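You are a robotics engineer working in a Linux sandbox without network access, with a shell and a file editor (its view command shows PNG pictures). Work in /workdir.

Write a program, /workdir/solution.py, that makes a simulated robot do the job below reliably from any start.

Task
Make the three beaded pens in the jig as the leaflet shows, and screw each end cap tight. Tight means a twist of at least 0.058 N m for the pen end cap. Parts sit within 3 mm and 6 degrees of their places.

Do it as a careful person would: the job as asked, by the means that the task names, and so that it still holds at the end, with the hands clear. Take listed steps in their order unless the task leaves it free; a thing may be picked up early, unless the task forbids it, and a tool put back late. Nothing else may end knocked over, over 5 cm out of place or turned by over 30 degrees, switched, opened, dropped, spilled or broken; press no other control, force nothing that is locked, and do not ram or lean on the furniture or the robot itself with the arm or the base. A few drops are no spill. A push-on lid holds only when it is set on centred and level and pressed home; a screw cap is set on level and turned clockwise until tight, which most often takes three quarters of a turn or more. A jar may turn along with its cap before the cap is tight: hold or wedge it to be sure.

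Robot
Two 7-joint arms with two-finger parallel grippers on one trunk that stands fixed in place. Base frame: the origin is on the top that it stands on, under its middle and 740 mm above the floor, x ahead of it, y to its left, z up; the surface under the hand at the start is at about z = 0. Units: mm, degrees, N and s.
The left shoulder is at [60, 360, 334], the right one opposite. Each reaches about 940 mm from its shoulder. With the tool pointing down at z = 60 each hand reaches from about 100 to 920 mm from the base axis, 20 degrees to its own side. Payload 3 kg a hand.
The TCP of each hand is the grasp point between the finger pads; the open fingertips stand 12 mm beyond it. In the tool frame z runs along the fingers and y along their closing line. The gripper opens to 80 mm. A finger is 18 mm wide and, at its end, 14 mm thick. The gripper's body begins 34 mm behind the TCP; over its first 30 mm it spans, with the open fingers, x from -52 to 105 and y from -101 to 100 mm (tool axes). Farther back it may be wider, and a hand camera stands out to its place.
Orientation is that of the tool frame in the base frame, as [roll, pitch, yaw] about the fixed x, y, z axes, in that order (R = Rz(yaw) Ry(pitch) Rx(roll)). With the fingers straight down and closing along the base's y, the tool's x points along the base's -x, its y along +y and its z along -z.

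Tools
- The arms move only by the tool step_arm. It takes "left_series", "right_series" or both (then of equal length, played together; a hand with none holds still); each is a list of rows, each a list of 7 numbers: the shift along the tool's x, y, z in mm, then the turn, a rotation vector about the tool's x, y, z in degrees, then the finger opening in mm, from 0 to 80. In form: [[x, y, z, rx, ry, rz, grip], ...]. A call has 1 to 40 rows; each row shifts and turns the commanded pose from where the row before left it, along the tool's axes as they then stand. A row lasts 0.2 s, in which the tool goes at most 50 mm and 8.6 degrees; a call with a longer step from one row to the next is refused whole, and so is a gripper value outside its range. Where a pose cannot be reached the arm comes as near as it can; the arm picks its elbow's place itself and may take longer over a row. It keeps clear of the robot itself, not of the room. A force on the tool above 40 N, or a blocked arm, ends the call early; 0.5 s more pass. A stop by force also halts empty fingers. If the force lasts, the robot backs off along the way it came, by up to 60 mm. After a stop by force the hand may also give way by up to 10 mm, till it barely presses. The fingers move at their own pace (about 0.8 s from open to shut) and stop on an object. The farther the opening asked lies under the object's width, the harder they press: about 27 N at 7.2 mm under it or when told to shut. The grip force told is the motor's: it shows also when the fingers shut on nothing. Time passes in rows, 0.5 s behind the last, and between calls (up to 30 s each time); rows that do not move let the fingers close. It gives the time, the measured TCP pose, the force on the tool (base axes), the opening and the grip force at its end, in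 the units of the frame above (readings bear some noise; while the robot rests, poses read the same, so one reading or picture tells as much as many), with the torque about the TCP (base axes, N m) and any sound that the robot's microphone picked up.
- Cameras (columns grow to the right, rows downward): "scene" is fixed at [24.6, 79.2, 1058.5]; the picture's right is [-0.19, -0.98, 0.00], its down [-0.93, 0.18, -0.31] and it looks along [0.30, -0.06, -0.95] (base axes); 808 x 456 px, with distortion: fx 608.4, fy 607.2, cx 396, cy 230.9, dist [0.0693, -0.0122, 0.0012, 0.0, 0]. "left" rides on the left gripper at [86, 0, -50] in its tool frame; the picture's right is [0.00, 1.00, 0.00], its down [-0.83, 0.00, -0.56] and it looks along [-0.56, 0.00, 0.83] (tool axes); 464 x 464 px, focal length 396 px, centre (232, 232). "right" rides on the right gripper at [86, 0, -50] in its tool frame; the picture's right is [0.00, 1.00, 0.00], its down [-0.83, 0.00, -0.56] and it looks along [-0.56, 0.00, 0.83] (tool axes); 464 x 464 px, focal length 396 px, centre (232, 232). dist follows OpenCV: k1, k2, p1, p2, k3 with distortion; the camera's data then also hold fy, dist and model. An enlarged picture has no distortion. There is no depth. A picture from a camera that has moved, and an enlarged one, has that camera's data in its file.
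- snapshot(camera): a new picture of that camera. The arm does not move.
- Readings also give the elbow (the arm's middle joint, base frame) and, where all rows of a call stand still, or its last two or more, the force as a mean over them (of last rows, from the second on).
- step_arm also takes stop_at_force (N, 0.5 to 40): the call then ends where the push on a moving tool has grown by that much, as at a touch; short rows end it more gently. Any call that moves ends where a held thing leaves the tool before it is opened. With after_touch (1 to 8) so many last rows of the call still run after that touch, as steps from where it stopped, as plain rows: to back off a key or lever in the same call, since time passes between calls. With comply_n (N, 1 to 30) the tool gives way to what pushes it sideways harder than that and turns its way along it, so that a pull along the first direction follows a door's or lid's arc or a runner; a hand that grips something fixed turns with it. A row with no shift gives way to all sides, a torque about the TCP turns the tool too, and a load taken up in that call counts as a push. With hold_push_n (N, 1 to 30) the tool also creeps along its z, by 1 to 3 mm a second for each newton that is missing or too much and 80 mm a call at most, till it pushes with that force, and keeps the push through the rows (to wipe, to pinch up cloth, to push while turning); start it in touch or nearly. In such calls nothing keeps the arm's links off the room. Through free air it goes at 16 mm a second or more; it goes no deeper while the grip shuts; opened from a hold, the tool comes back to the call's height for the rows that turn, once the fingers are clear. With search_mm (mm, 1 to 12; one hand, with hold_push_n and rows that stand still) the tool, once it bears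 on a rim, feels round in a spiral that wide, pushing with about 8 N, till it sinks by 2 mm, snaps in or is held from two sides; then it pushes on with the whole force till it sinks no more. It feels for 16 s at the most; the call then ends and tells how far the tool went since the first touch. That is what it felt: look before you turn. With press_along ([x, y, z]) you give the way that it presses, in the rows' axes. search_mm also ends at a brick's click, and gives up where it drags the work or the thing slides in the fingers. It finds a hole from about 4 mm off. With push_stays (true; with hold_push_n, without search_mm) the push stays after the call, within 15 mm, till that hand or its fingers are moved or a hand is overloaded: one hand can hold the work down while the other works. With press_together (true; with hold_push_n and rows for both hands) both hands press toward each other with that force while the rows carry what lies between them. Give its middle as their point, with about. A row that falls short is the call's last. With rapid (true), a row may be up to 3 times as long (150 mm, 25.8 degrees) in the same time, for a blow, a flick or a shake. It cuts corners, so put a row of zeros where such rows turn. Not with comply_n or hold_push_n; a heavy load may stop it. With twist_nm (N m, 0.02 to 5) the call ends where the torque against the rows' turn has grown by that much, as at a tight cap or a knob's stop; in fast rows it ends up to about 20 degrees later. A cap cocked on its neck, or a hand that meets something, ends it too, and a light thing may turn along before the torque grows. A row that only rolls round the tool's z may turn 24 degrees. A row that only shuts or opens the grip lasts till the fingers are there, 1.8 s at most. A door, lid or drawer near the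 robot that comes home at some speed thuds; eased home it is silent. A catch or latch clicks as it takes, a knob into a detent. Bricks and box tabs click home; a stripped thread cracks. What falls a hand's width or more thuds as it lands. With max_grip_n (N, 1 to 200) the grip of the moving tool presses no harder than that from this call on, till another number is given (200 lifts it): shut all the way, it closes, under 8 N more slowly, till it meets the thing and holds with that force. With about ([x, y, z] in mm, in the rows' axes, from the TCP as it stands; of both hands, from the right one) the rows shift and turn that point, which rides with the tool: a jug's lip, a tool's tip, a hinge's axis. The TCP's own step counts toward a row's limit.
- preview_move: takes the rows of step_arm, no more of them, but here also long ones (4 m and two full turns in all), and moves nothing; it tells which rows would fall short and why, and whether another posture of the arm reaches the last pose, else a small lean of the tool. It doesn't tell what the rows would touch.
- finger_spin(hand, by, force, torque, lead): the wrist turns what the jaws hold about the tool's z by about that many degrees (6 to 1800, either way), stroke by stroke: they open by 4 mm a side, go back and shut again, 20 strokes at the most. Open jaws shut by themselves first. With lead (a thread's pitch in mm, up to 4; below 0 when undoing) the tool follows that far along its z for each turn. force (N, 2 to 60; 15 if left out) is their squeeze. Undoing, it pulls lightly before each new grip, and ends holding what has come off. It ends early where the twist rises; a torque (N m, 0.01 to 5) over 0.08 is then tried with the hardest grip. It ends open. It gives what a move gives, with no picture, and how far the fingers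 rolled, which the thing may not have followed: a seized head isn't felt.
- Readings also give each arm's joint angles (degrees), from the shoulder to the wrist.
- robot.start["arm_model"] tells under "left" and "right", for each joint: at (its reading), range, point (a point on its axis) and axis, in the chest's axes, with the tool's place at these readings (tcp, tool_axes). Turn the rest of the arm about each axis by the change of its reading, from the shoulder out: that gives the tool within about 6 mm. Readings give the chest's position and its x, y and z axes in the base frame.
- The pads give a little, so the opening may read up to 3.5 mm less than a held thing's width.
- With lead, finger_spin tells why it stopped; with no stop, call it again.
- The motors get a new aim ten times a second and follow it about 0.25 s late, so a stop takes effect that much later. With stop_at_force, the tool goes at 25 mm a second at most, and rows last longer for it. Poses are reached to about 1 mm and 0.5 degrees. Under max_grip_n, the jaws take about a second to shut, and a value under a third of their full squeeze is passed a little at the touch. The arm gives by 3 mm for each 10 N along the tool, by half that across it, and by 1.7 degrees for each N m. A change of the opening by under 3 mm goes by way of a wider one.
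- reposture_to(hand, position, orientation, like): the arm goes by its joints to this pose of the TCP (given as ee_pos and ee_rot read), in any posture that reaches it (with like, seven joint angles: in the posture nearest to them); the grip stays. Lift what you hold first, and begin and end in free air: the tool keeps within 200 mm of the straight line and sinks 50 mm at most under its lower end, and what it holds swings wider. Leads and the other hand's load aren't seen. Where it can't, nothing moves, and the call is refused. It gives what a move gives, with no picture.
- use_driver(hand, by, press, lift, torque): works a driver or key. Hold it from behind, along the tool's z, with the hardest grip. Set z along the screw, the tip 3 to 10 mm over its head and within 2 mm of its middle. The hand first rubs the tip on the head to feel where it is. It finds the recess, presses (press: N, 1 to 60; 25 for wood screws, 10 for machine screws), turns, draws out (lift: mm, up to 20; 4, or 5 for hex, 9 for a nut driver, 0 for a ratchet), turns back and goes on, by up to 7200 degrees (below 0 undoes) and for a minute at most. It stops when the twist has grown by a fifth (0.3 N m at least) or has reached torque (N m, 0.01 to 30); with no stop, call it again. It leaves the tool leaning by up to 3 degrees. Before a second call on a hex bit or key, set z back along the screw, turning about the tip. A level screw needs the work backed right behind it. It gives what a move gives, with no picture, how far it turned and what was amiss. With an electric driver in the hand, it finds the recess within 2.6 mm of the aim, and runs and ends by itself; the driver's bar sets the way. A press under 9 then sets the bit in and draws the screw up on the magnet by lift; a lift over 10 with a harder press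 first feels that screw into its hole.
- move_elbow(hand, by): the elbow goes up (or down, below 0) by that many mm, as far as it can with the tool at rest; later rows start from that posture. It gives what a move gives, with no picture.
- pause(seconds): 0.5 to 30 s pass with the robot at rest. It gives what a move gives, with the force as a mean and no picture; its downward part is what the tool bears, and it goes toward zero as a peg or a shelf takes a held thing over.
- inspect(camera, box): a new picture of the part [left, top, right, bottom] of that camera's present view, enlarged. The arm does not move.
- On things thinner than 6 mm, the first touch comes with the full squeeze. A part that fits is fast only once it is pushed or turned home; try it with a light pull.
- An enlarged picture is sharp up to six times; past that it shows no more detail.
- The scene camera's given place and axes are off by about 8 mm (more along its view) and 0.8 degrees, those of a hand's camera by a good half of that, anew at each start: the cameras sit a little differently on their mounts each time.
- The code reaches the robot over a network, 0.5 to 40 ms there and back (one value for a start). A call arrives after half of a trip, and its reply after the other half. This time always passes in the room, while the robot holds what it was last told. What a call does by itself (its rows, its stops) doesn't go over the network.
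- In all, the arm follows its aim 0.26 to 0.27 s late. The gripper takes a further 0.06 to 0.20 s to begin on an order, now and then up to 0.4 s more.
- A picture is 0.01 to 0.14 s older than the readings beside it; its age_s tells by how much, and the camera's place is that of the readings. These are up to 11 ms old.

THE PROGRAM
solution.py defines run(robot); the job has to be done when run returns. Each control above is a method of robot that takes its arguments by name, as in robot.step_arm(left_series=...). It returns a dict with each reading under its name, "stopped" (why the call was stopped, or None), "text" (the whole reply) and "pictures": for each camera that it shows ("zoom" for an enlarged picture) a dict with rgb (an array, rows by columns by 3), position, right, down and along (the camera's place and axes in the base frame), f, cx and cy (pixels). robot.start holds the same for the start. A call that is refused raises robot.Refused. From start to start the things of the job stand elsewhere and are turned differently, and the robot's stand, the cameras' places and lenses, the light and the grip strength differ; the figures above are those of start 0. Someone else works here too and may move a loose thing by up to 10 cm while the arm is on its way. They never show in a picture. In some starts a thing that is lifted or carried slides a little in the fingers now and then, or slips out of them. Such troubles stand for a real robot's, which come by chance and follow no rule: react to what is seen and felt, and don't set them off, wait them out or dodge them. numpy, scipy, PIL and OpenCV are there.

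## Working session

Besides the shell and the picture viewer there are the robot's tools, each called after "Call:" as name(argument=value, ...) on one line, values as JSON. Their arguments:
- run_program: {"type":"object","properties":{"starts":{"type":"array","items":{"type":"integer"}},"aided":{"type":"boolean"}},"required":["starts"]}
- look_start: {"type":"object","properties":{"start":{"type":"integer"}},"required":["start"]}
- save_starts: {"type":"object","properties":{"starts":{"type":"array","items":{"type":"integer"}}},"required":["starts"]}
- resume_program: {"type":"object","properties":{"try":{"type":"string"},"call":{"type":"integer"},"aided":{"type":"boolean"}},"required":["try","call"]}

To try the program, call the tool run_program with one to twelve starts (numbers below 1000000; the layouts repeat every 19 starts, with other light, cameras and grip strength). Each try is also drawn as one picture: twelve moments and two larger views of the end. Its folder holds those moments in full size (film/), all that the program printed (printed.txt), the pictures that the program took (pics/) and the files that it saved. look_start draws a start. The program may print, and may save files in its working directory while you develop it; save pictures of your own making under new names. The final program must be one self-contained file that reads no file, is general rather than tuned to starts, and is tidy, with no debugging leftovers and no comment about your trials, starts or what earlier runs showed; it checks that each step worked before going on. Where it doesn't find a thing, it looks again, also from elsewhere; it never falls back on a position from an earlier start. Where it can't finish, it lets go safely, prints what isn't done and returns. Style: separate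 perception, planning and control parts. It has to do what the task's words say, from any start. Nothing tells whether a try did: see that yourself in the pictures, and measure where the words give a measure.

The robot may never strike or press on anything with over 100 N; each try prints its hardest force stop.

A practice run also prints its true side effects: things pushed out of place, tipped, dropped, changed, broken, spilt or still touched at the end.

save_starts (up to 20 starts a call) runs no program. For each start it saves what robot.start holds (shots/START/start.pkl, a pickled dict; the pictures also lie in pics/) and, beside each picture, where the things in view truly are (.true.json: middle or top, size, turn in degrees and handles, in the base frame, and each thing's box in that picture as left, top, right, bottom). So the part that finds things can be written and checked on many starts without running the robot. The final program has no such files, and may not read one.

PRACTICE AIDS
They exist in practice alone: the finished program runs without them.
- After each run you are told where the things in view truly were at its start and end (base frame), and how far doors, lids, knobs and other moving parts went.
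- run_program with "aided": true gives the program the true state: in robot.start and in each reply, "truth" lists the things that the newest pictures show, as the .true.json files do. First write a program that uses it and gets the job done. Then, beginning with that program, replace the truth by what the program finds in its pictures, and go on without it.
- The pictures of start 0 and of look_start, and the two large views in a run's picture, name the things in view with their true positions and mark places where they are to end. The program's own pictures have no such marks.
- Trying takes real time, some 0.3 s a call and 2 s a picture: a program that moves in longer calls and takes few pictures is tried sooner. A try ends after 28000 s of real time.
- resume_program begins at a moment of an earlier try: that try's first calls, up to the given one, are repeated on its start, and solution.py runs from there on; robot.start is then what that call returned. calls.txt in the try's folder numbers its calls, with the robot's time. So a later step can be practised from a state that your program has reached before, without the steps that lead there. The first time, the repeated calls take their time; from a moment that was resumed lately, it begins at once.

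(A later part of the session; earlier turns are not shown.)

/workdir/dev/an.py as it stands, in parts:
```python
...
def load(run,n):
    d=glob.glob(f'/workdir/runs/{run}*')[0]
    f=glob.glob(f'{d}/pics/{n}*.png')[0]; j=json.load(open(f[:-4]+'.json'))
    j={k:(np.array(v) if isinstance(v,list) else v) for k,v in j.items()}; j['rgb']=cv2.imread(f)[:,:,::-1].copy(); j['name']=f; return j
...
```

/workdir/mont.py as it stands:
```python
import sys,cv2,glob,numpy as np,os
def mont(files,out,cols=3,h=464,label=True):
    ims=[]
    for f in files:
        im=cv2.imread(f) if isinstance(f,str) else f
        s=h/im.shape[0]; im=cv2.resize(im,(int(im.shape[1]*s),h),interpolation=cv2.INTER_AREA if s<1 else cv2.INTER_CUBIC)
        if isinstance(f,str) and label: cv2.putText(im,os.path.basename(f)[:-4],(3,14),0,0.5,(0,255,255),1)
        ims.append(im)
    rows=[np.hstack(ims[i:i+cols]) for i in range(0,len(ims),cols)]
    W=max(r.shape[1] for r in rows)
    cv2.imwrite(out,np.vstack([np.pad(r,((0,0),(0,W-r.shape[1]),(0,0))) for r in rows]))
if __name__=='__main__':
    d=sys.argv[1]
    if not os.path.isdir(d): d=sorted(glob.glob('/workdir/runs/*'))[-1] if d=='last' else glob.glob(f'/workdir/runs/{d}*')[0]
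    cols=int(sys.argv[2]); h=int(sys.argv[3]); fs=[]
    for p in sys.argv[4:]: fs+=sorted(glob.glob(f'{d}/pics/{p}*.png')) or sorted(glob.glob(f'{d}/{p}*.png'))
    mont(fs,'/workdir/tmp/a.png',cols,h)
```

Call:
run_program(starts=[0,2,4,8,9,10,11,13,14,16,17,18], aided=true)

```text
start 0: the program ran to its end; ended at 81 s after 123 calls; force stops 0; side effects: none; picture: runs/014_start0/film.png
truly, at the start (base frame, mm): pen beading jig middle [335.0, 10.0, 24.0], turned -90.0 degrees; pink pen barrel middle [380.0, -225.0, 77.0], turned -90.0 degrees; round green bead middle [211.0, 199.0, 7.0], turned 166.0 degrees; daisy bead middle [447.0, 333.0, 11.0], turned -155.0 degrees; round pink bead middle [189.0, 296.0, 7.0], turned -101.0 degrees; teal pen barrel middle [380.0, -285.0, 77.0], turned -90.0 degrees; round orange bead middle [220.0, 130.0, 7.0], turned 119.0 degrees; wooden barrel bead middle [195.0, -9.0, 11.0], turned 16.0 degrees; round blue bead middle [344.0, 284.0, 15.0], turned -63.0 degrees; black pen barrel middle [380.0, -165.0, 77.0], turned -90.0 degrees; round red bead middle [390.0, 422.0, 7.0], turned 56.0 degrees; gold lantern bead middle [213.0, 395.0, 11.0], turned -13.0 degrees; round purple bead middle [416.0, 111.0, 7.0], turned -123.0 degrees; pen end cap middle [260.0, 2.0, 8.0], turned -157.0 degrees; pen end cap middle [205.0, -112.0, 8.0], turned 154.0 degrees; pen end cap middle [460.0, -444.0, 8.0], turned 122.0 degrees
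truly, at the end (base frame, mm): pen beading jig middle [335.0, 10.0, 24.0], turned -90.0 degrees; pink pen barrel middle [380.0, -225.0, 77.0], turned -90.0 degrees; round green bead middle [211.0, 199.0, 7.0], turned 166.0 degrees; daisy bead middle [447.0, 333.0, 11.0], turned -155.0 degrees; round pink bead middle [189.0, 296.0, 7.0], turned -101.0 degrees; teal pen barrel middle [380.0, -285.0, 77.0], turned -90.0 degrees; round orange bead middle [220.0, 130.0, 7.0], turned 119.0 degrees; wooden barrel bead middle [195.0, -9.0, 11.0], turned 16.0 degrees; round blue bead middle [344.0, 284.0, 15.0], turned -63.0 degrees; black pen barrel middle [380.0, -165.0, 77.0], turned -90.0 degrees; round red bead middle [390.0, 422.0, 7.0], turned 56.0 degrees; gold lantern bead middle [213.0, 395.0, 11.0], turned -13.0 degrees; round purple bead middle [416.0, 111.0, 7.0], turned -123.0 degrees; pen end cap middle [260.0, 2.0, 8.0], turned -157.0 degrees; pen end cap middle [205.0, -112.0, 8.0], turned 154.0 degrees; pen end cap middle [460.0, -444.0, 8.0], turned 122.0 degrees

start 2: the program ran to its end; ended at 81 s after 138 calls; force stops 0; side effects: none; picture: runs/014_start2/film.png
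truly, at the start (base frame, mm): pen beading jig middle [239.0, -44.0, 24.0], turned 103.0 degrees; pink pen barrel middle [380.0, -275.0, 77.0], turned -90.0 degrees; round green bead middle [292.0, 343.0, 7.0], turned 24.0 degrees; daisy bead middle [198.0, 188.0, 11.0], turned -161.0 degrees; round pink bead middle [339.0, -41.0, 7.0], turned -174.0 degrees; teal pen barrel middle [380.0, -335.0, 77.0], turned -90.0 degrees; round orange bead middle [196.0, 289.0, 7.0], turned -39.0 degrees; wooden barrel bead middle [209.0, 134.0, 11.0], turned 65.0 degrees; round blue bead middle [424.0, -6.0, 7.0], turned -27.0 degrees; black pen barrel middle [380.0, -215.0, 77.0], turned -90.0 degrees; round red bead middle [239.0, 377.0, 7.0], turned -77.0 degrees; gold lantern bead middle [180.0, 242.0, 11.0], turned -114.0 degrees; round purple bead middle [373.0, 251.0, 15.0], turned 62.0 degrees; pen end cap middle [396.0, -81.0, 8.0], turned -123.0 degrees; pen end cap middle [304.0, -253.0, 16.0], turned 103.0 degrees; pen end cap middle [534.0, -363.0, 8.0], turned 38.0 degrees
truly, at the end (base frame, mm): pen beading jig middle [239.0, -44.0, 24.0], turned 103.0 degrees; pink pen barrel middle [380.0, -275.0, 77.0], turned -90.0 degrees; round green bead middle [292.0, 343.0, 7.0], turned 24.0 degrees; daisy bead middle [198.0, 188.0, 11.0], turned -161.0 degrees; round pink bead middle [339.0, -41.0, 7.0], turned -174.0 degrees; teal pen barrel middle [380.0, -335.0, 77.0], turned -90.0 degrees; round orange bead middle [196.0, 289.0, 7.0], turned -39.0 degrees; wooden barrel bead middle [209.0, 134.0, 11.0], turned 65.0 degrees; round blue bead middle [424.0, -6.0, 7.0], turned -27.0 degrees; black pen barrel middle [380.0, -215.0, 77.0], turned -90.0 degrees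; round red bead middle [239.0, 377.0, 7.0], turned -77.0 degrees; gold lantern bead middle [180.0, 242.0, 11.0], turned -114.0 degrees; round purple bead middle [373.0, 251.0, 15.0], turned 62.0 degrees; pen end cap middle [396.0, -81.0, 8.0], turned -123.0 degrees; pen end cap middle [304.0, -253.0, 16.0], turned 103.0 degrees; pen end cap middle [534.0, -363.0, 8.0], turned 38.0 degrees

start 4: the program ran to its end; ended at 79 s after 121 calls; force stops 0; side effects: none; picture: runs/014_start4/film.png
truly, at the start (base frame, mm): pen beading jig middle [279.0, 71.0, 24.0], turned 93.0 degrees; pink pen barrel middle [380.0, -175.0, 77.0], turned -90.0 degrees; round green bead middle [392.0, 273.0, 15.0], turned -45.0 degrees; daisy bead middle [204.0, 165.0, 11.0], turned 27.0 degrees; round pink bead middle [361.0, 482.0, 7.0], turned -42.0 degrees; teal pen barrel middle [380.0, -235.0, 77.0], turned -90.0 degrees; round orange bead middle [483.0, 337.0, 8.0], turned -171.0 degrees; wooden barrel bead middle [203.0, 71.0, 11.0], turned -53.0 degrees; round blue bead middle [304.0, 497.0, 7.0], turned -73.0 degrees; black pen barrel middle [380.0, -115.0, 77.0], turned -90.0 degrees; round red bead middle [261.0, 382.0, 16.0], turned -115.0 degrees; gold lantern bead middle [339.0, 345.0, 19.0], turned 107.0 degrees; round purple bead middle [216.0, 273.0, 8.0], turned 72.0 degrees; pen end cap middle [181.0, -43.0, 8.0], turned 48.0 degrees; pen end cap middle [276.0, -114.0, 16.0], turned 87.0 degrees; round yellow bead middle [393.0, 415.0, 20.0], turned -91.0 degrees
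truly, at the end (base frame, mm): pen beading jig middle [279.0, 71.0, 24.0], turned 93.0 degrees; pink pen barrel middle [380.0, -175.0, 77.0], turned -90.0 degrees; round green bead middle [392.0, 273.0, 15.0], turned -45.0 degrees; daisy bead middle [204.0, 165.0, 11.0], turned 27.0 degrees; round pink bead middle [361.0, 482.0, 7.0], turned -42.0 degrees; teal pen barrel middle [380.0, -235.0, 77.0], turned -90.0 degrees; round orange bead middle [483.0, 337.0, 8.0], turned -171.0 degrees; wooden barrel bead middle [203.0, 71.0, 11.0], turned -53.0 degrees; round blue bead middle [304.0, 497.0, 7.0], turned -73.0 degrees; black pen barrel middle [380.0, -115.0, 77.0], turned -90.0 degrees; round red bead middle [261.0, 382.0, 16.0], turned -115.0 degrees; gold lantern bead middle [339.0, 345.0, 19.0], turned 107.0 degrees; round purple bead middle [216.0, 273.0, 8.0], turned 72.0 degrees; pen end cap middle [181.0, -43.0, 8.0], turned 48.0 degrees; pen end cap middle [276.0, -114.0, 16.0], turned 87.0 degrees; pen end cap middle [387.0, -296.0, 8.0], turned 38.0 degrees

start 8: the program ran to its end; ended at 79 s after 134 calls; force stops 0; side effects: none; picture: runs/014_start8/film.png
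truly, at the start (base frame, mm): pen beading jig middle [281.0, -36.0, 24.0], turned 98.0 degrees; pink pen barrel middle [380.0, -275.0, 77.0], turned -90.0 degrees; round green bead middle [296.0, 101.0, 15.0], turned 18.0 degrees; daisy bead middle [247.0, 69.0, 11.0], turned -83.0 degrees; round pink bead middle [378.0, -61.0, 7.0], turned -71.0 degrees; teal pen barrel middle [380.0, -335.0, 77.0], turned -90.0 degrees; round orange bead middle [220.0, 170.0, 7.0], turned -130.0 degrees; wooden barrel bead middle [219.0, 329.0, 11.0], turned -3.0 degrees; round blue bead middle [398.0, 382.0, 8.0], turned -36.0 degrees; black pen barrel middle [380.0, -215.0, 77.0], turned -90.0 degrees; round red bead middle [199.0, 46.0, 7.0], turned -155.0 degrees; gold lantern bead middle [329.0, 395.0, 11.0], turned 2.0 degrees; round purple bead middle [191.0, -31.0, 7.0], turned -22.0 degrees; pen end cap middle [362.0, -120.0, 8.0], turned -72.0 degrees; pen end cap middle [191.0, -281.0, 8.0], turned -152.0 degrees; pen end cap middle [324.0, -351.0, 16.0], turned 16.0 degrees
truly, at the end (base frame, mm): pen beading jig middle [281.0, -36.0, 24.0], turned 98.0 degrees; pink pen barrel middle [380.0, -275.0, 77.0], turned -90.0 degrees; round green bead middle [296.0, 101.0, 15.0], turned 18.0 degrees; daisy bead middle [247.0, 69.0, 11.0], turned -83.0 degrees; round pink bead middle [378.0, -61.0, 7.0], turned -71.0 degrees; teal pen barrel middle [380.0, -335.0, 77.0], turned -90.0 degrees; round orange bead middle [220.0, 170.0, 7.0], turned -130.0 degrees; wooden barrel bead middle [219.0, 329.0, 11.0], turned -3.0 degrees; round blue bead middle [398.0, 382.0, 8.0], turned -36.0 degrees; black pen barrel middle [380.0, -215.0, 77.0], turned -90.0 degrees;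 round red bead middle [199.0, 46.0, 7.0], turned -155.0 degrees; gold lantern bead middle [329.0, 395.0, 11.0], turned 2.0 degrees; round purple bead middle [191.0, -31.0, 7.0], turned -22.0 degrees; pen end cap middle [362.0, -120.0, 8.0], turned -72.0 degrees; pen end cap middle [191.0, -281.0, 8.0], turned -152.0 degrees; pen end cap middle [324.0, -351.0, 16.0], turned 16.0 degrees

start 9: the program ran to its end; ended at 81 s after 145 calls; force stops 0; side effects: none; picture: runs/014_start9/film.png
truly, at the start (base frame, mm): pen beading jig middle [224.0, -1.0, 24.0], turned 152.0 degrees; pink pen barrel middle [380.0, -275.0, 77.0], turned -90.0 degrees; round green bead middle [474.0, 299.0, 7.0], turned -79.0 degrees; daisy bead middle [318.0, 168.0, 13.0], turned -45.0 degrees; round pink bead middle [401.0, 86.0, 7.0], turned -81.0 degrees; teal pen barrel middle [380.0, -335.0, 77.0], turned -90.0 degrees; round orange bead middle [259.0, 148.0, 15.0], turned 120.0 degrees; wooden barrel bead middle [218.0, 135.0, 11.0], turned 149.0 degrees; round blue bead middle [482.0, 237.0, 8.0], turned 134.0 degrees; black pen barrel middle [380.0, -215.0, 77.0], turned -90.0 degrees; round red bead middle [358.0, -12.0, 7.0], turned -38.0 degrees; gold lantern bead middle [329.0, 368.0, 10.0], turned 12.0 degrees; round purple bead middle [425.0, 153.0, 15.0], turned -176.0 degrees; pen end cap middle [337.0, -117.0, 8.0], turned -21.0 degrees; pen end cap middle [325.0, -305.0, 16.0], turned -99.0 degrees; pen end cap middle [184.0, -233.0, 8.0], turned 57.0 degrees
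truly, at the end (base frame, mm): pen beading jig middle [224.0, -1.0, 24.0], turned 152.0 degrees; pink pen barrel middle [380.0, -275.0, 77.0], turned -90.0 degrees; round green bead middle [474.0, 299.0, 7.0], turned -79.0 degrees; daisy bead middle [318.0, 168.0, 13.0], turned -45.0 degrees; round pink bead middle [401.0, 86.0, 7.0], turned -81.0 degrees; teal pen barrel middle [380.0, -335.0, 77.0], turned -90.0 degrees; round orange bead middle [259.0, 148.0, 15.0], turned 120.0 degrees; wooden barrel bead middle [218.0, 135.0, 11.0], turned 149.0 degrees; round blue bead middle [482.0, 237.0, 8.0], turned 134.0 degrees; black pen barrel middle [380.0, -215.0, 77.0], turned -90.0 degrees; round red bead middle [358.0, -12.0, 7.0], turned -38.0 degrees; gold lantern bead middle [329.0, 368.0, 10.0], turned 12.0 degrees; round purple bead middle [425.0, 153.0, 15.0], turned -176.0 degrees; pen end cap middle [337.0, -117.0, 8.0], turned -21.0 degrees; pen end cap middle [325.0, -305.0, 16.0], turned -99.0 degrees; pen end cap middle [184.0, -233.0, 8.0], turned 57.0 degrees

start 10: the program ran to its end; ended at 83 s after 138 calls; force stops 0; side effects: none; picture: runs/014_start10/film.png
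truly, at the start (base frame, mm): pen beading jig middle [239.0, -139.0, 24.0], turned 139.0 degrees; pink pen barrel middle [330.0, -375.0, 77.0], turned -90.0 degrees; round green bead middle [381.0, -13.0, 8.0], turned -168.0 degrees; daisy bead middle [260.0, 135.0, 19.0], turned 96.0 degrees; round pink bead middle [308.0, 166.0, 15.0], turned 6.0 degrees; teal pen barrel middle [330.0, -435.0, 77.0], turned -90.0 degrees; wooden barrel bead middle [312.0, 199.0, 19.0], turned -103.0 degrees; black pen barrel middle [330.0, -315.0, 77.0], turned -90.0 degrees; round red bead middle [364.0, 151.0, 15.0], turned 112.0 degrees; round purple bead middle [375.0, -187.0, 7.0], turned 84.0 degrees; pen end cap middle [371.0, -54.0, 8.0], turned 68.0 degrees; pen end cap middle [240.0, -375.0, 16.0], turned -90.0 degrees; pen end cap middle [379.0, -496.0, 7.0], turned 58.0 degrees; beaded pen leaflet middle [507.0, -165.0, 133.0], turned -89.0 degrees; pen barrel board middle [285.0, -375.0, 19.0], turned -90.0 degrees; round yellow bead middle [345.0, 199.0, 20.0], turned -90.0 degrees
truly, at the end (base frame, mm): pen beading jig middle [239.0, -139.0, 24.0], turned 139.0 degrees; pink pen barrel middle [330.0, -375.0, 77.0], turned -90.0 degrees; round green bead middle [381.0, -13.0, 8.0], turned -168.0 degrees; daisy bead middle [260.0, 135.0, 19.0], turned 96.0 degrees; round pink bead middle [308.0, 166.0, 15.0], turned 6.0 degrees; teal pen barrel middle [330.0, -435.0, 77.0], turned -90.0 degrees; round orange bead middle [225.0, 289.0, 7.0], turned -123.0 degrees; wooden barrel bead middle [312.0, 199.0, 19.0], turned -103.0 degrees; round blue bead middle [150.0, 256.0, 7.0], turned -115.0 degrees; black pen barrel middle [330.0, -315.0, 77.0], turned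 -90.0 degrees; round red bead middle [364.0, 151.0, 15.0], turned 112.0 degrees; round purple bead middle [375.0, -187.0, 7.0], turned 84.0 degrees; pen end cap middle [371.0, -54.0, 8.0], turned 68.0 degrees; pen end cap middle [240.0, -375.0, 16.0], turned -90.0 degrees; pen end cap middle [379.0, -496.0, 7.0], turned 58.0 degrees; beaded pen leaflet middle [507.0, -165.0, 133.0], turned -89.0 degrees

start 11: the program ran to its end; ended at 81 s after 129 calls; force stops 0; side effects: none; picture: runs/014_start11/film.png
truly, at the start (base frame, mm): pen beading jig middle [335.0, -40.0, 24.0], turned -90.0 degrees; pink pen barrel middle [380.0, -275.0, 77.0], turned -90.0 degrees; round green bead middle [237.0, 82.0, 7.0], turned 14.0 degrees; daisy bead middle [219.0, 300.0, 11.0], turned -165.0 degrees; round pink bead middle [279.0, 368.0, 7.0], turned -37.0 degrees; teal pen barrel middle [380.0, -335.0, 77.0], turned -90.0 degrees; round orange bead middle [193.0, 240.0, 7.0], turned 79.0 degrees; wooden barrel bead middle [421.0, 146.0, 19.0], turned 61.0 degrees; round blue bead middle [218.0, 151.0, 7.0], turned -159.0 degrees; black pen barrel middle [380.0, -215.0, 77.0], turned -90.0 degrees; round red bead middle [203.0, 24.0, 7.0], turned 159.0 degrees; gold lantern bead middle [181.0, 202.0, 11.0], turned 115.0 degrees; round purple bead middle [361.0, 103.0, 15.0], turned -143.0 degrees; pen end cap middle [243.0, -35.0, 8.0], turned 100.0 degrees; pen end cap middle [311.0, -302.0, 16.0], turned -155.0 degrees; pen end cap middle [507.0, -470.0, 8.0], turned 146.0 degrees
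truly, at the end (base frame, mm): pen beading jig middle [335.0, -40.0, 24.0], turned -90.0 degrees; pink pen barrel middle [380.0, -275.0, 77.0], turned -90.0 degrees; round green bead middle [237.0, 82.0, 7.0], turned 14.0 degrees; daisy bead middle [219.0, 300.0, 11.0], turned -165.0 degrees; round pink bead middle [279.0, 368.0, 7.0], turned -37.0 degrees; teal pen barrel middle [380.0, -335.0, 77.0], turned -90.0 degrees; round orange bead middle [193.0, 240.0, 7.0], turned 79.0 degrees; wooden barrel bead middle [421.0, 146.0, 19.0], turned 61.0 degrees; round blue bead middle [218.0, 151.0, 7.0], turned -159.0 degrees; black pen barrel middle [380.0, -215.0, 77.0], turned -90.0 degrees; round red bead middle [203.0, 24.0, 7.0], turned 159.0 degrees; gold lantern bead middle [181.0, 202.0, 11.0], turned 115.0 degrees; round purple bead middle [361.0, 103.0, 15.0], turned -143.0 degrees; pen end cap middle [243.0, -35.0, 8.0], turned 100.0 degrees; pen end cap middle [311.0, -302.0, 16.0], turned -155.0 degrees; pen end cap middle [507.0, -470.0, 8.0], turned 146.0 degrees

start 13: the program ran to its end; ended at 80 s after 128 calls; force stops 0; side effects: none; picture: runs/014_start13/film.png
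truly, at the start (base frame, mm): pen beading jig middle [335.0, -90.0, 24.0], turned -90.0 degrees; pink pen barrel middle [380.0, -325.0, 77.0], turned -90.0 degrees; round green bead middle [315.0, 326.0, 7.0], turned -66.0 degrees; daisy bead middle [253.0, -17.0, 11.0], turned 14.0 degrees; round pink bead middle [453.0, 233.0, 8.0], turned 136.0 degrees; teal pen barrel middle [380.0, -385.0, 77.0], turned -90.0 degrees; round orange bead middle [201.0, 307.0, 7.0], turned 85.0 degrees; wooden barrel bead middle [376.0, 196.0, 19.0], turned -141.0 degrees; round blue bead middle [401.0, 100.0, 15.0], turned 107.0 degrees; black pen barrel middle [380.0, -265.0, 77.0], turned -90.0 degrees; round red bead middle [205.0, 87.0, 7.0], turned 98.0 degrees; gold lantern bead middle [382.0, 305.0, 11.0], turned 9.0 degrees; round purple bead middle [330.0, 195.0, 21.0], turned -110.0 degrees; pen end cap middle [176.0, -164.0, 8.0], turned -38.0 degrees; pen end cap middle [126.0, -254.0, 8.0], turned -171.0 degrees; pen end cap middle [323.0, -397.0, 16.0], turned 39.0 degrees
truly, at the end (base frame, mm): pen beading jig middle [335.0, -90.0, 24.0], turned -90.0 degrees; pink pen barrel middle [380.0, -325.0, 77.0], turned -90.0 degrees; round green bead middle [315.0, 326.0, 7.0], turned -66.0 degrees; daisy bead middle [253.0, -17.0, 11.0], turned 14.0 degrees; round pink bead middle [453.0, 233.0, 8.0], turned 136.0 degrees; teal pen barrel middle [380.0, -385.0, 77.0], turned -90.0 degrees; round orange bead middle [201.0, 307.0, 7.0], turned 85.0 degrees; wooden barrel bead middle [376.0, 196.0, 19.0], turned -141.0 degrees; round blue bead middle [401.0, 100.0, 15.0], turned 107.0 degrees; black pen barrel middle [380.0, -265.0, 77.0], turned -90.0 degrees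; round red bead middle [205.0, 87.0, 7.0], turned 98.0 degrees; gold lantern bead middle [382.0, 305.0, 11.0], turned 9.0 degrees; round purple bead middle [330.0, 195.0, 21.0], turned -110.0 degrees; pen end cap middle [176.0, -164.0, 8.0], turned -38.0 degrees; pen end cap middle [126.0, -254.0, 8.0], turned -171.0 degrees; pen end cap middle [323.0, -397.0, 16.0], turned 39.0 degrees

start 14: the program ran to its end; ended at 83 s after 135 calls; force stops 0; side effects: none; picture: runs/014_start14/film.png
truly, at the start (base frame, mm): pen beading jig middle [307.0, -77.0, 24.0], turned -174.0 degrees; pink pen barrel middle [380.0, -275.0, 77.0], turned -90.0 degrees; round green bead middle [491.0, 202.0, 7.0], turned 54.0 degrees; daisy bead middle [296.0, 354.0, 11.0], turned -63.0 degrees; round pink bead middle [210.0, 35.0, 7.0], turned 169.0 degrees; teal pen barrel middle [380.0, -335.0, 77.0], turned -90.0 degrees; round orange bead middle [311.0, 263.0, 15.0], turned 77.0 degrees; wooden barrel bead middle [251.0, 30.0, 11.0], turned 131.0 degrees; black pen barrel middle [380.0, -215.0, 77.0], turned -90.0 degrees; round red bead middle [337.0, 30.0, 8.0], turned -33.0 degrees; gold lantern bead middle [382.0, 356.0, 11.0], turned -27.0 degrees; pen end cap middle [318.0, -316.0, 16.0], turned -64.0 degrees; pen end cap middle [308.0, -412.0, 8.0], turned -172.0 degrees; beaded pen leaflet middle [573.0, -53.0, 133.0], turned -84.0 degrees; round yellow bead middle [395.0, 299.0, 20.0], turned -90.0 degrees; bead peg board middle [335.0, 215.0, 13.0], turned -90.0 degrees
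truly, at the end (base frame, mm): pen beading jig middle [307.0, -77.0, 24.0], turned -174.0 degrees; pink pen barrel middle [380.0, -275.0, 77.0], turned -90.0 degrees; round green bead middle [491.0, 202.0, 7.0], turned 54.0 degrees; daisy bead middle [296.0, 354.0, 11.0], turned -63.0 degrees; round pink bead middle [210.0, 35.0, 7.0], turned 169.0 degrees; teal pen barrel middle [380.0, -335.0, 77.0], turned -90.0 degrees; round orange bead middle [311.0, 263.0, 15.0], turned 77.0 degrees; wooden barrel bead middle [251.0, 30.0, 11.0], turned 131.0 degrees; round blue bead middle [207.0, 344.0, 7.0], turned 115.0 degrees; black pen barrel middle [380.0, -215.0, 77.0], turned -90.0 degrees; round red bead middle [337.0, 30.0, 8.0], turned -33.0 degrees; gold lantern bead middle [382.0, 356.0, 11.0], turned -27.0 degrees; round purple bead middle [220.0, 234.0, 7.0], turned -136.0 degrees; pen end cap middle [193.0, -162.0, 8.0], turned 77.0 degrees; pen end cap middle [318.0, -316.0, 16.0], turned -64.0 degrees; pen end cap middle [308.0, -412.0, 8.0], turned -172.0 degrees

start 16: the program ran to its end; ended at 81 s after 135 calls; force stops 0; side effects: none; picture: runs/014_start16/film.png
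truly, at the start (base frame, mm): pen beading jig middle [335.0, -140.0, 24.0], turned -90.0 degrees; pink pen barrel middle [380.0, -375.0, 77.0], turned -90.0 degrees; round green bead middle [184.0, -110.0, 7.0], turned 154.0 degrees; daisy bead middle [206.0, 210.0, 11.0], turned -73.0 degrees; round pink bead middle [383.0, 19.0, 15.0], turned -172.0 degrees; teal pen barrel middle [380.0, -435.0, 77.0], turned -90.0 degrees; round orange bead middle [199.0, 50.0, 7.0], turned -75.0 degrees; wooden barrel bead middle [220.0, 6.0, 11.0], turned 31.0 degrees; round blue bead middle [241.0, 174.0, 15.0], turned -170.0 degrees; black pen barrel middle [380.0, -315.0, 77.0], turned -90.0 degrees; round red bead middle [224.0, -170.0, 7.0], turned -115.0 degrees; gold lantern bead middle [458.0, 175.0, 11.0], turned 70.0 degrees; round purple bead middle [362.0, 196.0, 15.0], turned 36.0 degrees; pen end cap middle [201.0, -298.0, 6.0], turned -89.0 degrees; pen end cap middle [278.0, -467.0, 16.0], turned -54.0 degrees; beaded pen leaflet middle [557.0, -143.0, 133.0], turned -90.0 degrees
truly, at the end (base frame, mm): pen beading jig middle [335.0, -140.0, 24.0], turned -90.0 degrees; pink pen barrel middle [380.0, -375.0, 77.0], turned -90.0 degrees; round green bead middle [184.0, -110.0, 7.0], turned 154.0 degrees; daisy bead middle [206.0, 210.0, 11.0], turned -73.0 degrees; round pink bead middle [383.0, 19.0, 15.0], turned -172.0 degrees; teal pen barrel middle [380.0, -435.0, 77.0], turned -90.0 degrees; round orange bead middle [199.0, 50.0, 7.0], turned -75.0 degrees; wooden barrel bead middle [220.0, 6.0, 11.0], turned 31.0 degrees; round blue bead middle [241.0, 174.0, 15.0], turned -170.0 degrees; black pen barrel middle [380.0, -315.0, 77.0], turned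 -90.0 degrees; round red bead middle [224.0, -170.0, 7.0], turned -115.0 degrees; gold lantern bead middle [458.0, 175.0, 11.0], turned 70.0 degrees; round purple bead middle [362.0, 196.0, 15.0], turned 36.0 degrees; pen end cap middle [201.0, -298.0, 6.0], turned -89.0 degrees; pen end cap middle [247.0, -417.0, 16.0], turned -41.0 degrees; pen end cap middle [278.0, -467.0, 16.0], turned -54.0 degrees

start 17: the program ran to its end; ended at 81 s after 130 calls; force stops 0; side effects: none; picture: runs/014_start17/film.png
truly, at the start (base frame, mm): pen beading jig middle [335.0, -90.0, 24.0], turned -90.0 degrees; pink pen barrel middle [380.0, -325.0, 77.0], turned -90.0 degrees; round green bead middle [192.0, -35.0, 7.0], turned -33.0 degrees; daisy bead middle [260.0, 303.0, 11.0], turned 172.0 degrees; round pink bead middle [413.0, 5.0, 8.0], turned -131.0 degrees; teal pen barrel middle [380.0, -385.0, 77.0], turned -90.0 degrees; round orange bead middle [462.0, 200.0, 8.0], turned -45.0 degrees; wooden barrel bead middle [368.0, 320.0, 11.0], turned 95.0 degrees; round blue bead middle [252.0, -68.0, 7.0], turned 151.0 degrees; black pen barrel middle [380.0, -265.0, 77.0], turned -90.0 degrees; round red bead middle [231.0, -11.0, 7.0], turned 133.0 degrees; gold lantern bead middle [300.0, 220.0, 19.0], turned 61.0 degrees; round purple bead middle [225.0, 143.0, 7.0], turned 114.0 degrees; pen end cap middle [330.0, -244.0, 16.0], turned -15.0 degrees; pen end cap middle [192.0, -374.0, 8.0], turned 93.0 degrees; pen end cap middle [293.0, -545.0, 8.0], turned -110.0 degrees
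truly, at the end (base frame, mm): pen beading jig middle [335.0, -90.0, 24.0], turned -90.0 degrees; pink pen barrel middle [380.0, -325.0, 77.0], turned -90.0 degrees; round green bead middle [192.0, -35.0, 7.0], turned -33.0 degrees; daisy bead middle [260.0, 303.0, 11.0], turned 172.0 degrees; round pink bead middle [413.0, 5.0, 8.0], turned -131.0 degrees; teal pen barrel middle [380.0, -385.0, 77.0], turned -90.0 degrees; round orange bead middle [462.0, 200.0, 8.0], turned -45.0 degrees; wooden barrel bead middle [368.0, 320.0, 11.0], turned 95.0 degrees; round blue bead middle [252.0, -68.0, 7.0], turned 151.0 degrees; black pen barrel middle [380.0, -265.0, 77.0], turned -90.0 degrees; round red bead middle [231.0, -11.0, 7.0], turned 133.0 degrees; gold lantern bead middle [300.0, 220.0, 19.0], turned 61.0 degrees; round purple bead middle [225.0, 143.0, 7.0], turned 114.0 degrees; pen end cap middle [330.0, -244.0, 16.0], turned -15.0 degrees; pen end cap middle [192.0, -374.0, 8.0], turned 93.0 degrees; pen end cap middle [293.0, -545.0, 8.0], turned -110.0 degrees

start 18: the program ran to its end; ended at 79 s after 127 calls; force stops 0; side effects: none; picture: runs/014_start18/film.png
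truly, at the start (base frame, mm): pen beading jig middle [335.0, 60.0, 24.0], turned -90.0 degrees; pink pen barrel middle [380.0, -175.0, 77.0], turned -90.0 degrees; round green bead middle [260.0, 394.0, 20.0], turned -95.0 degrees; daisy bead middle [425.0, 113.0, 11.0], turned -102.0 degrees; round pink bead middle [258.0, 31.0, 7.0], turned 171.0 degrees; teal pen barrel middle [380.0, -235.0, 77.0], turned -90.0 degrees; round orange bead middle [406.0, 449.0, 8.0], turned -137.0 degrees; wooden barrel bead middle [330.0, 239.0, 19.0], turned -105.0 degrees; round blue bead middle [411.0, 298.0, 15.0], turned -129.0 degrees; black pen barrel middle [380.0, -115.0, 77.0], turned -90.0 degrees; round red bead middle [452.0, 393.0, 7.0], turned 54.0 degrees; gold lantern bead middle [187.0, 44.0, 11.0], turned -54.0 degrees; round purple bead middle [359.0, 276.0, 15.0], turned -11.0 degrees; pen end cap middle [314.0, -79.0, 16.0], turned 95.0 degrees; pen end cap middle [150.0, -124.0, 8.0], turned 125.0 degrees; pen end cap middle [173.0, -224.0, 8.0], turned -129.0 degrees
truly, at the end (base frame, mm): pen beading jig middle [335.0, 60.0, 24.0], turned -90.0 degrees; pink pen barrel middle [380.0, -175.0, 77.0], turned -90.0 degrees; round green bead middle [260.0, 394.0, 20.0], turned -95.0 degrees; daisy bead middle [425.0, 113.0, 11.0], turned -102.0 degrees; round pink bead middle [258.0, 31.0, 7.0], turned 171.0 degrees; teal pen barrel middle [380.0, -235.0, 77.0], turned -90.0 degrees; round orange bead middle [406.0, 449.0, 8.0], turned -137.0 degrees; wooden barrel bead middle [330.0, 239.0, 19.0], turned -105.0 degrees; round blue bead middle [411.0, 298.0, 15.0], turned -129.0 degrees; black pen barrel middle [380.0, -115.0, 77.0], turned -90.0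 degrees; round red bead middle [452.0, 393.0, 7.0], turned 54.0 degrees; gold lantern bead middle [187.0, 44.0, 11.0], turned -54.0 degrees; round purple bead middle [359.0, 276.0, 15.0], turned -11.0 degrees; pen end cap middle [314.0, -79.0, 16.0], turned 95.0 degrees; pen end cap middle [150.0, -124.0, 8.0], turned 125.0 degrees; pen end cap middle [173.0, -224.0, 8.0], turned -129.0 degrees
```

```bash
cd /workdir; head -c 600 runs/014_start*/printed.txt | grep -v '^ *$' | cut -c1-150 | head -40; ls runs/014_start0; du -sh runs/014_start0; cat > dev/ds.py <<'E'
import pickle,glob,cv2,json,numpy as np,os
np.set_printoptions(precision=2, suppress=True, linewidth=200)
def dataset(d):
    log=pickle.load(open(d+'/log.pkl','rb'))
    fs=[f for f in sorted(glob.glob(d+'/pics/*.png')) if not os.path.basename(f).startswith('000')]
    assert len(fs)==len(log),(len(fs),len(log))
    out=[]
    for f,(cam,tag,q,truth) in zip(fs,log):
        out.append(dict(cam=cam,tag=tag,q=q,truth=truth,file=f))
    return out
def pic(e): return {**e['q'],'rgb':cv2.imread(e['file'])[:,:,::-1].copy()}
STARTS=[0,2,4,8,9,10,11,13,14,16,17,18]
def ds(n): return dataset(f'/workdir/runs/014_start{n}')
def truth(D):
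    T={}
    for e in D:
        for t in e['truth'] or []: T[(t['name'],tuple(t['centre']))]=t
    return list(T.values())
E
python3 - <<'E'
from dev.ds import *
from mont import mont
D=ds(10)
mont([e['file'] for e in D if e['tag'][0]=='view'],'tmp/a.png',4,400)
mont([e['file'] for e in D if e['tag'][0]=='hand'],'tmp/b.png',2,700)
E
```

```text
==> runs/014_start0/printed.txt <==
right 0 True [-0.5  0.1 -1.5] [-19.7, -25.4, -21.7, 144.7, 0.8, 91.6, 18.0]
right 7 True [-0.7 -1.1 -1.1] [7.3, -5.2, 40.1, 123.4, 9.4, 60.8, 87.5]
98 [77.8, -73.3, -47.6, 151.3, -8.5, 48.4, -46.0]
==> runs/014_start10/printed.txt <==
113 [88.1, -84.8, -52.3, 150.2, -27.2, 53.1, -32.0]
==> runs/014_start11/printed.txt <==
right 2 True [-0.2 -0.8  1.4] [26.3, -31.0, 0.6, 150.1, 4.3, 94.5, 6.0]
right 7 True [-1.1 -1.   0.3] [20.0, -4.6, 27.7, 123.4, 8.0, 60.8, 88.5]
104 [74.1, -69.8, -45.5, 151.6, -1.4, 48.1, -51.9]
==> runs/014_start13/printed.txt <==
left 1 True [ 0.6 -1.1  0.9] [56.5, 5.4, -61.2, 116.5, -4.1, 93.7, -14.9]
103 [87.1, -83.5, -51.9, 150.2, -25.4, 52.5, -33.3]
==> runs/014_start14/printed.txt <==
110 [74.1, -69.6, -45.6, 151.5, -1.3, 48.0, -51.7]
==> runs/014_start16/printed.txt <==
left 2 True [ 0.8 -0.9 -1.4] [39.5, -31.2, -11.4, 150.2, 0.6, 93.7, 11.5]
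right 0 True [-1.5 -0.9 -0.2] [-26.6, -24.2, -15.5, 144.3, 2.7, 92.1, 15.3]
right 7 True [-1.4  1.  -0.1] [-4.8, -6.5, 51.9, 123.3, 11.6, 60.9, 86.1]
110 [87.8, -84.8, -52.1, 150.3, -26.8, 53.1, -32.2]
==> runs/014_start17/printed.txt <==
right 7 True [-1.7 -0.5 -0.7] [7.2, -5.5, 40.3, 123.7, 9.7, 60.5, 87.3]
105 [84.1, -80.1, -50.9, 150.7, -20.1, 50.8, -37.3]
==> runs/014_start18/printed.txt <==
102 [72.3, -67.8, -44.5, 151.3, 2.1, 48.3, -54.4]
==> runs/014_start2/printed.txt <==
right 2 True [ 0.2 -0.7  1.4] [9.2, -32.0, 16.5, 149.8, 9.1, 95.6, -1.1]
113 [72.3, -68.0, -44.3, 151.4, 1.9, 48.2, -54.0]
==> runs/014_start4/printed.txt <==
right 5 True [-1.7 -0.2  0.2] [43.9, 1.1, 19.5, 118.5, -4.2, 94.5, -5.7]
96 [69.2, -65.2, -42.3, 151.2, 7.5, 48.7, -58.4]
==> runs/014_start8/printed.txt <==
right 5 True [-1.7  0.3  1.5] [27.6, 1.1, 35.8, 118.5, -4.2, 94.3, -5.5]
109 [87.1, -83.9, -52.1, 150.4, -25.5, 52.3, -33.4]
==> runs/014_start9/printed.txt <==
120 [78.5, -74.2, -48.2, 151.4, -9.8, 48.7, -45.6]
calls.txt
film
film.png
log.pkl
pics
printed.txt
solution.py
30M	runs/014_start0
```

View /workdir/tmp/a.png

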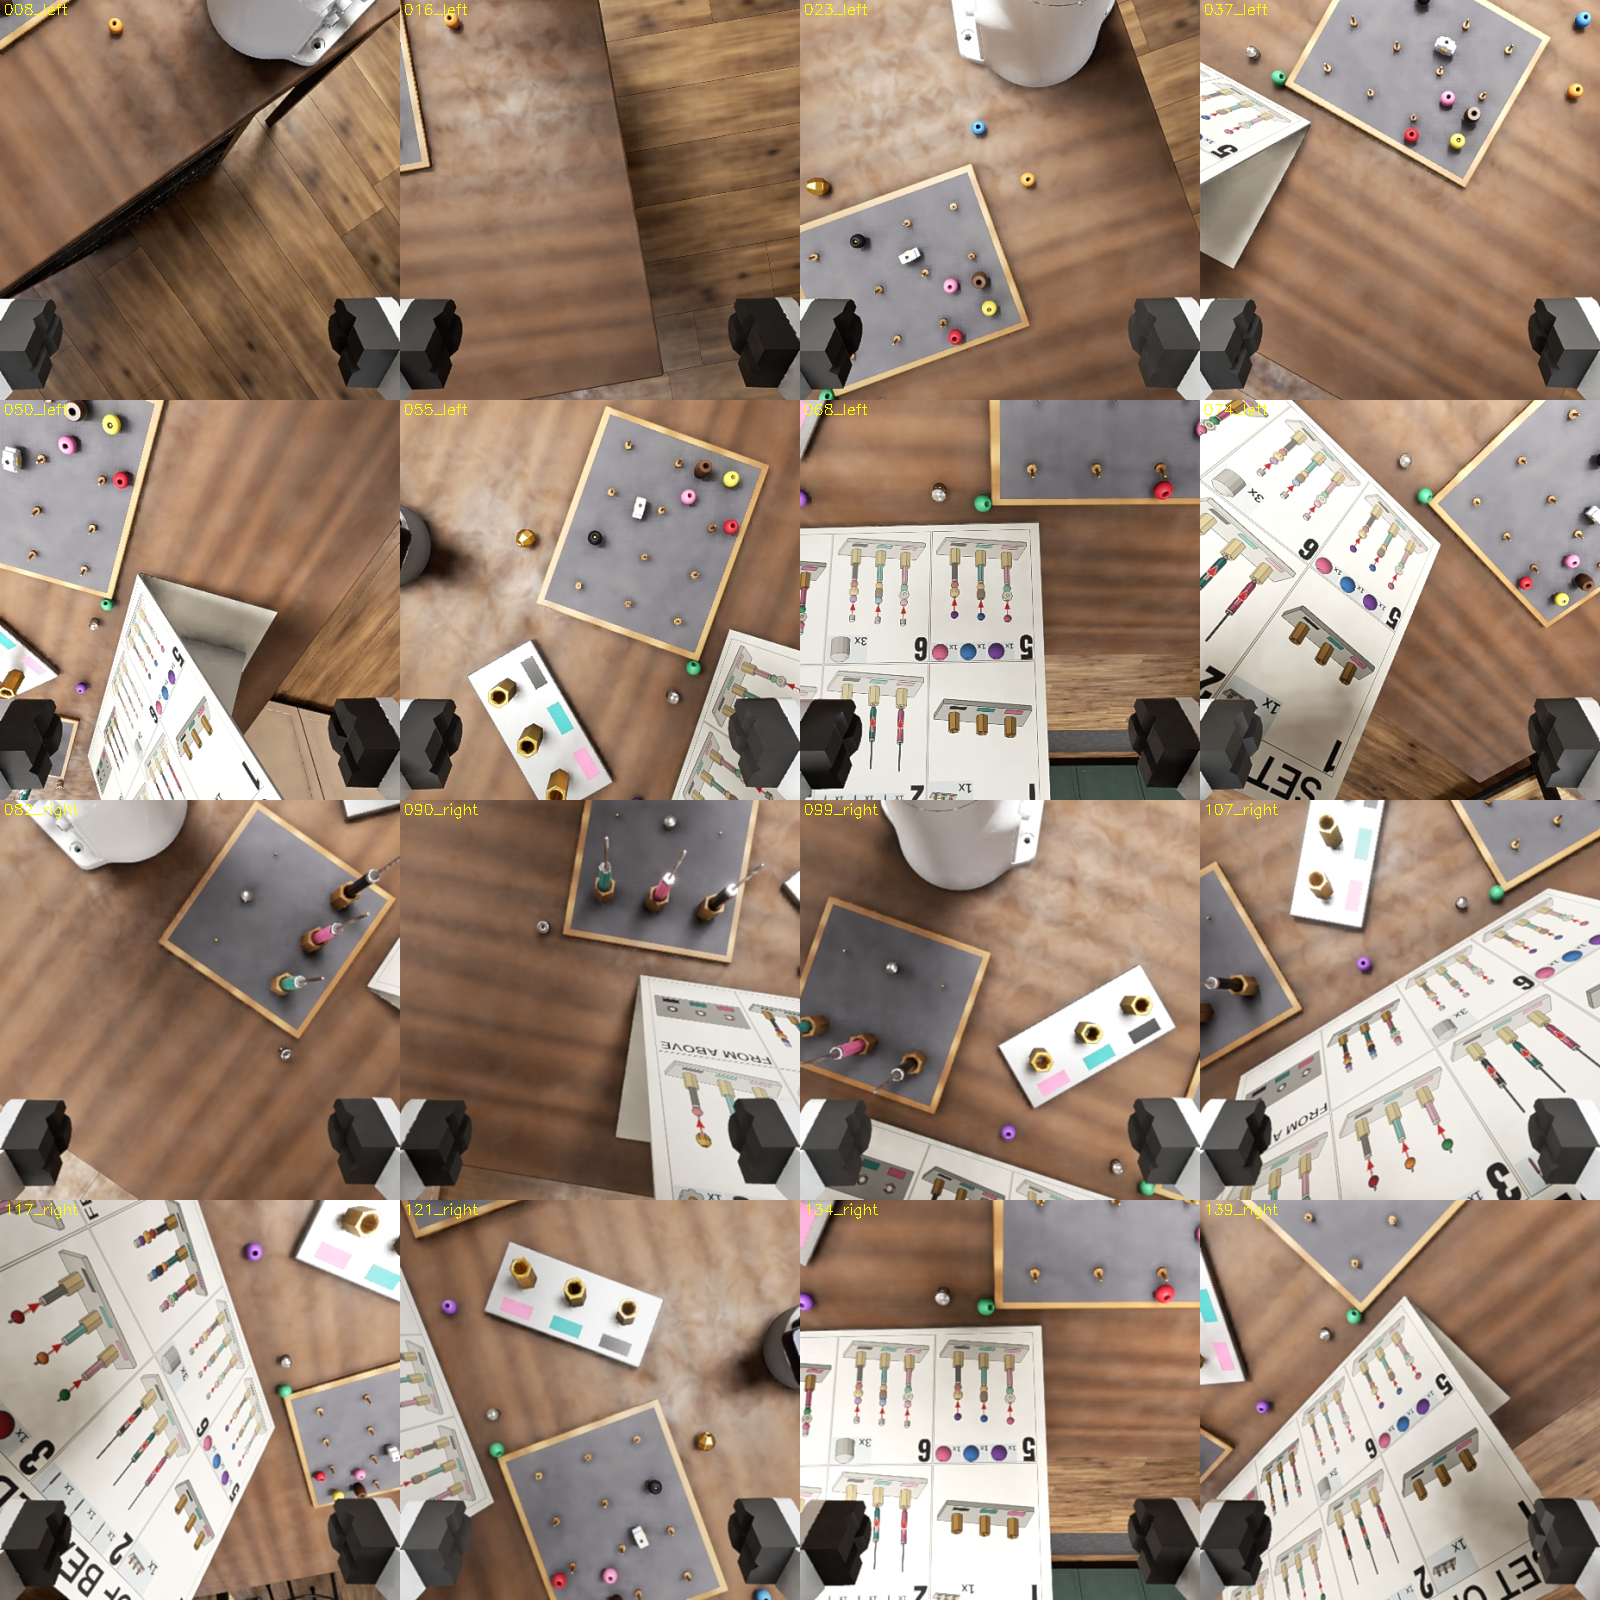

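View /workdir/tmp/b.png

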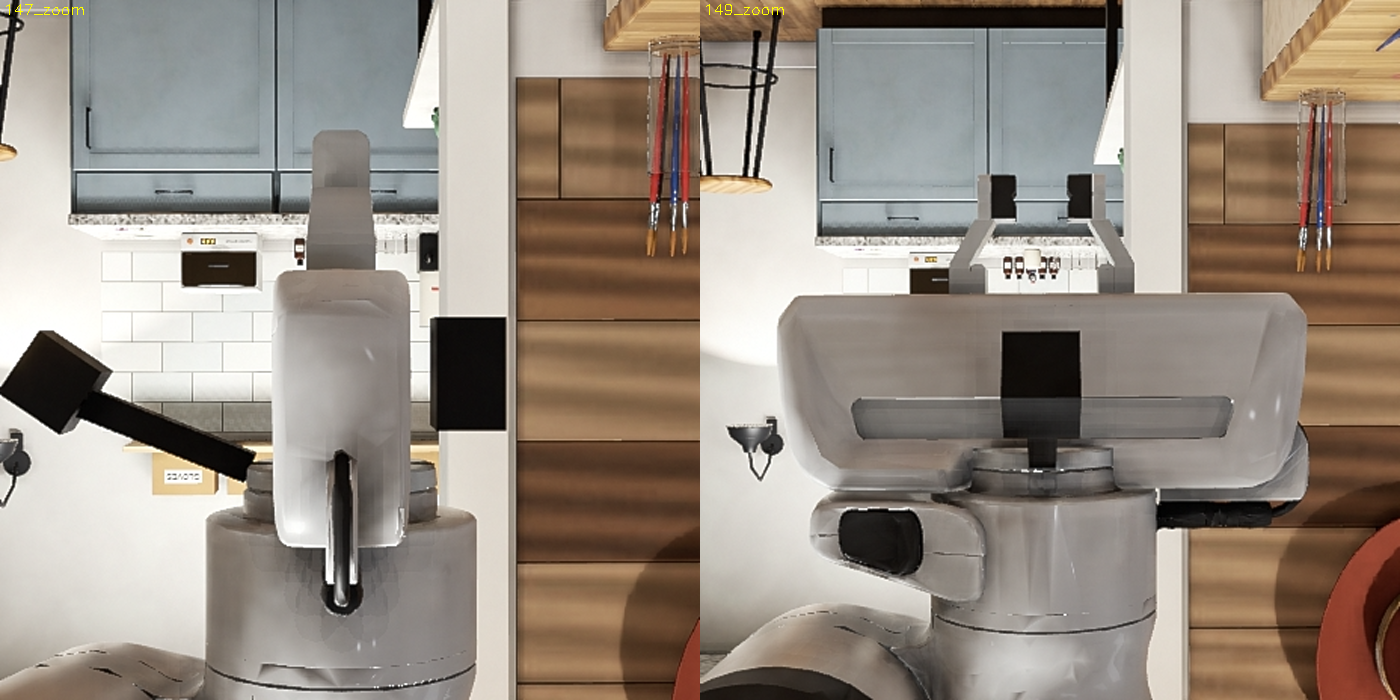

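```bash
cd /workdir; cat > dev/parts_view.py <<'E'
import sys; sys.path.insert(0,'/workdir')
from dev.ds import *
from mont import mont
def sheet(word,out,per=2,cols=8,h=200,only=None):
    ims=[]
    for n in STARTS:
        D=ds(n); T={(t['name'],tuple(t['centre'])):t for t in truth(D)}; cnt={}
        for e in D:
            if e['tag'][0]=='part' and word in e['tag'][2]:
                k=(e['tag'][2],tuple(e['tag'][3])); t=T[k]
                if only and not only(t): continue
                cnt[k]=cnt.get(k,0)+1
                if cnt[k]>per: continue
                im=cv2.resize(cv2.imread(e['file'])[60:404,60:404],(h,h),interpolation=cv2.INTER_AREA)
                cv2.putText(im,'%d T%d y%d'%(n,t['tilt'],t['yaw']),(2,12),0,0.45,(0,255,255)); ims.append(im)
    mont(ims,out,cols,h); print(len(ims))
if __name__=='__main__':
    sheet('daisy','tmp/a.png'); a=cv2.imread('tmp/a.png')
    sheet('lantern','tmp/a.png'); b=cv2.imread('tmp/a.png')
    sheet('wooden','tmp/a.png'); c=cv2.imread('tmp/a.png')
    cv2.imwrite('tmp/a.png',np.vstack([a,b,c]))
    sheet('cap','tmp/b.png',1); a=cv2.imread('tmp/b.png')
    sheet('round','tmp/b.png',3,only=lambda t:t['tilt']%180 or t['centre'][2] in (20,21)); b=cv2.imread('tmp/b.png')
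    cv2.imwrite('tmp/b.png',np.vstack([a,b[:1000]]))
E
python3 dev/parts_view.py
```

```text
24
24
24
36
48
```

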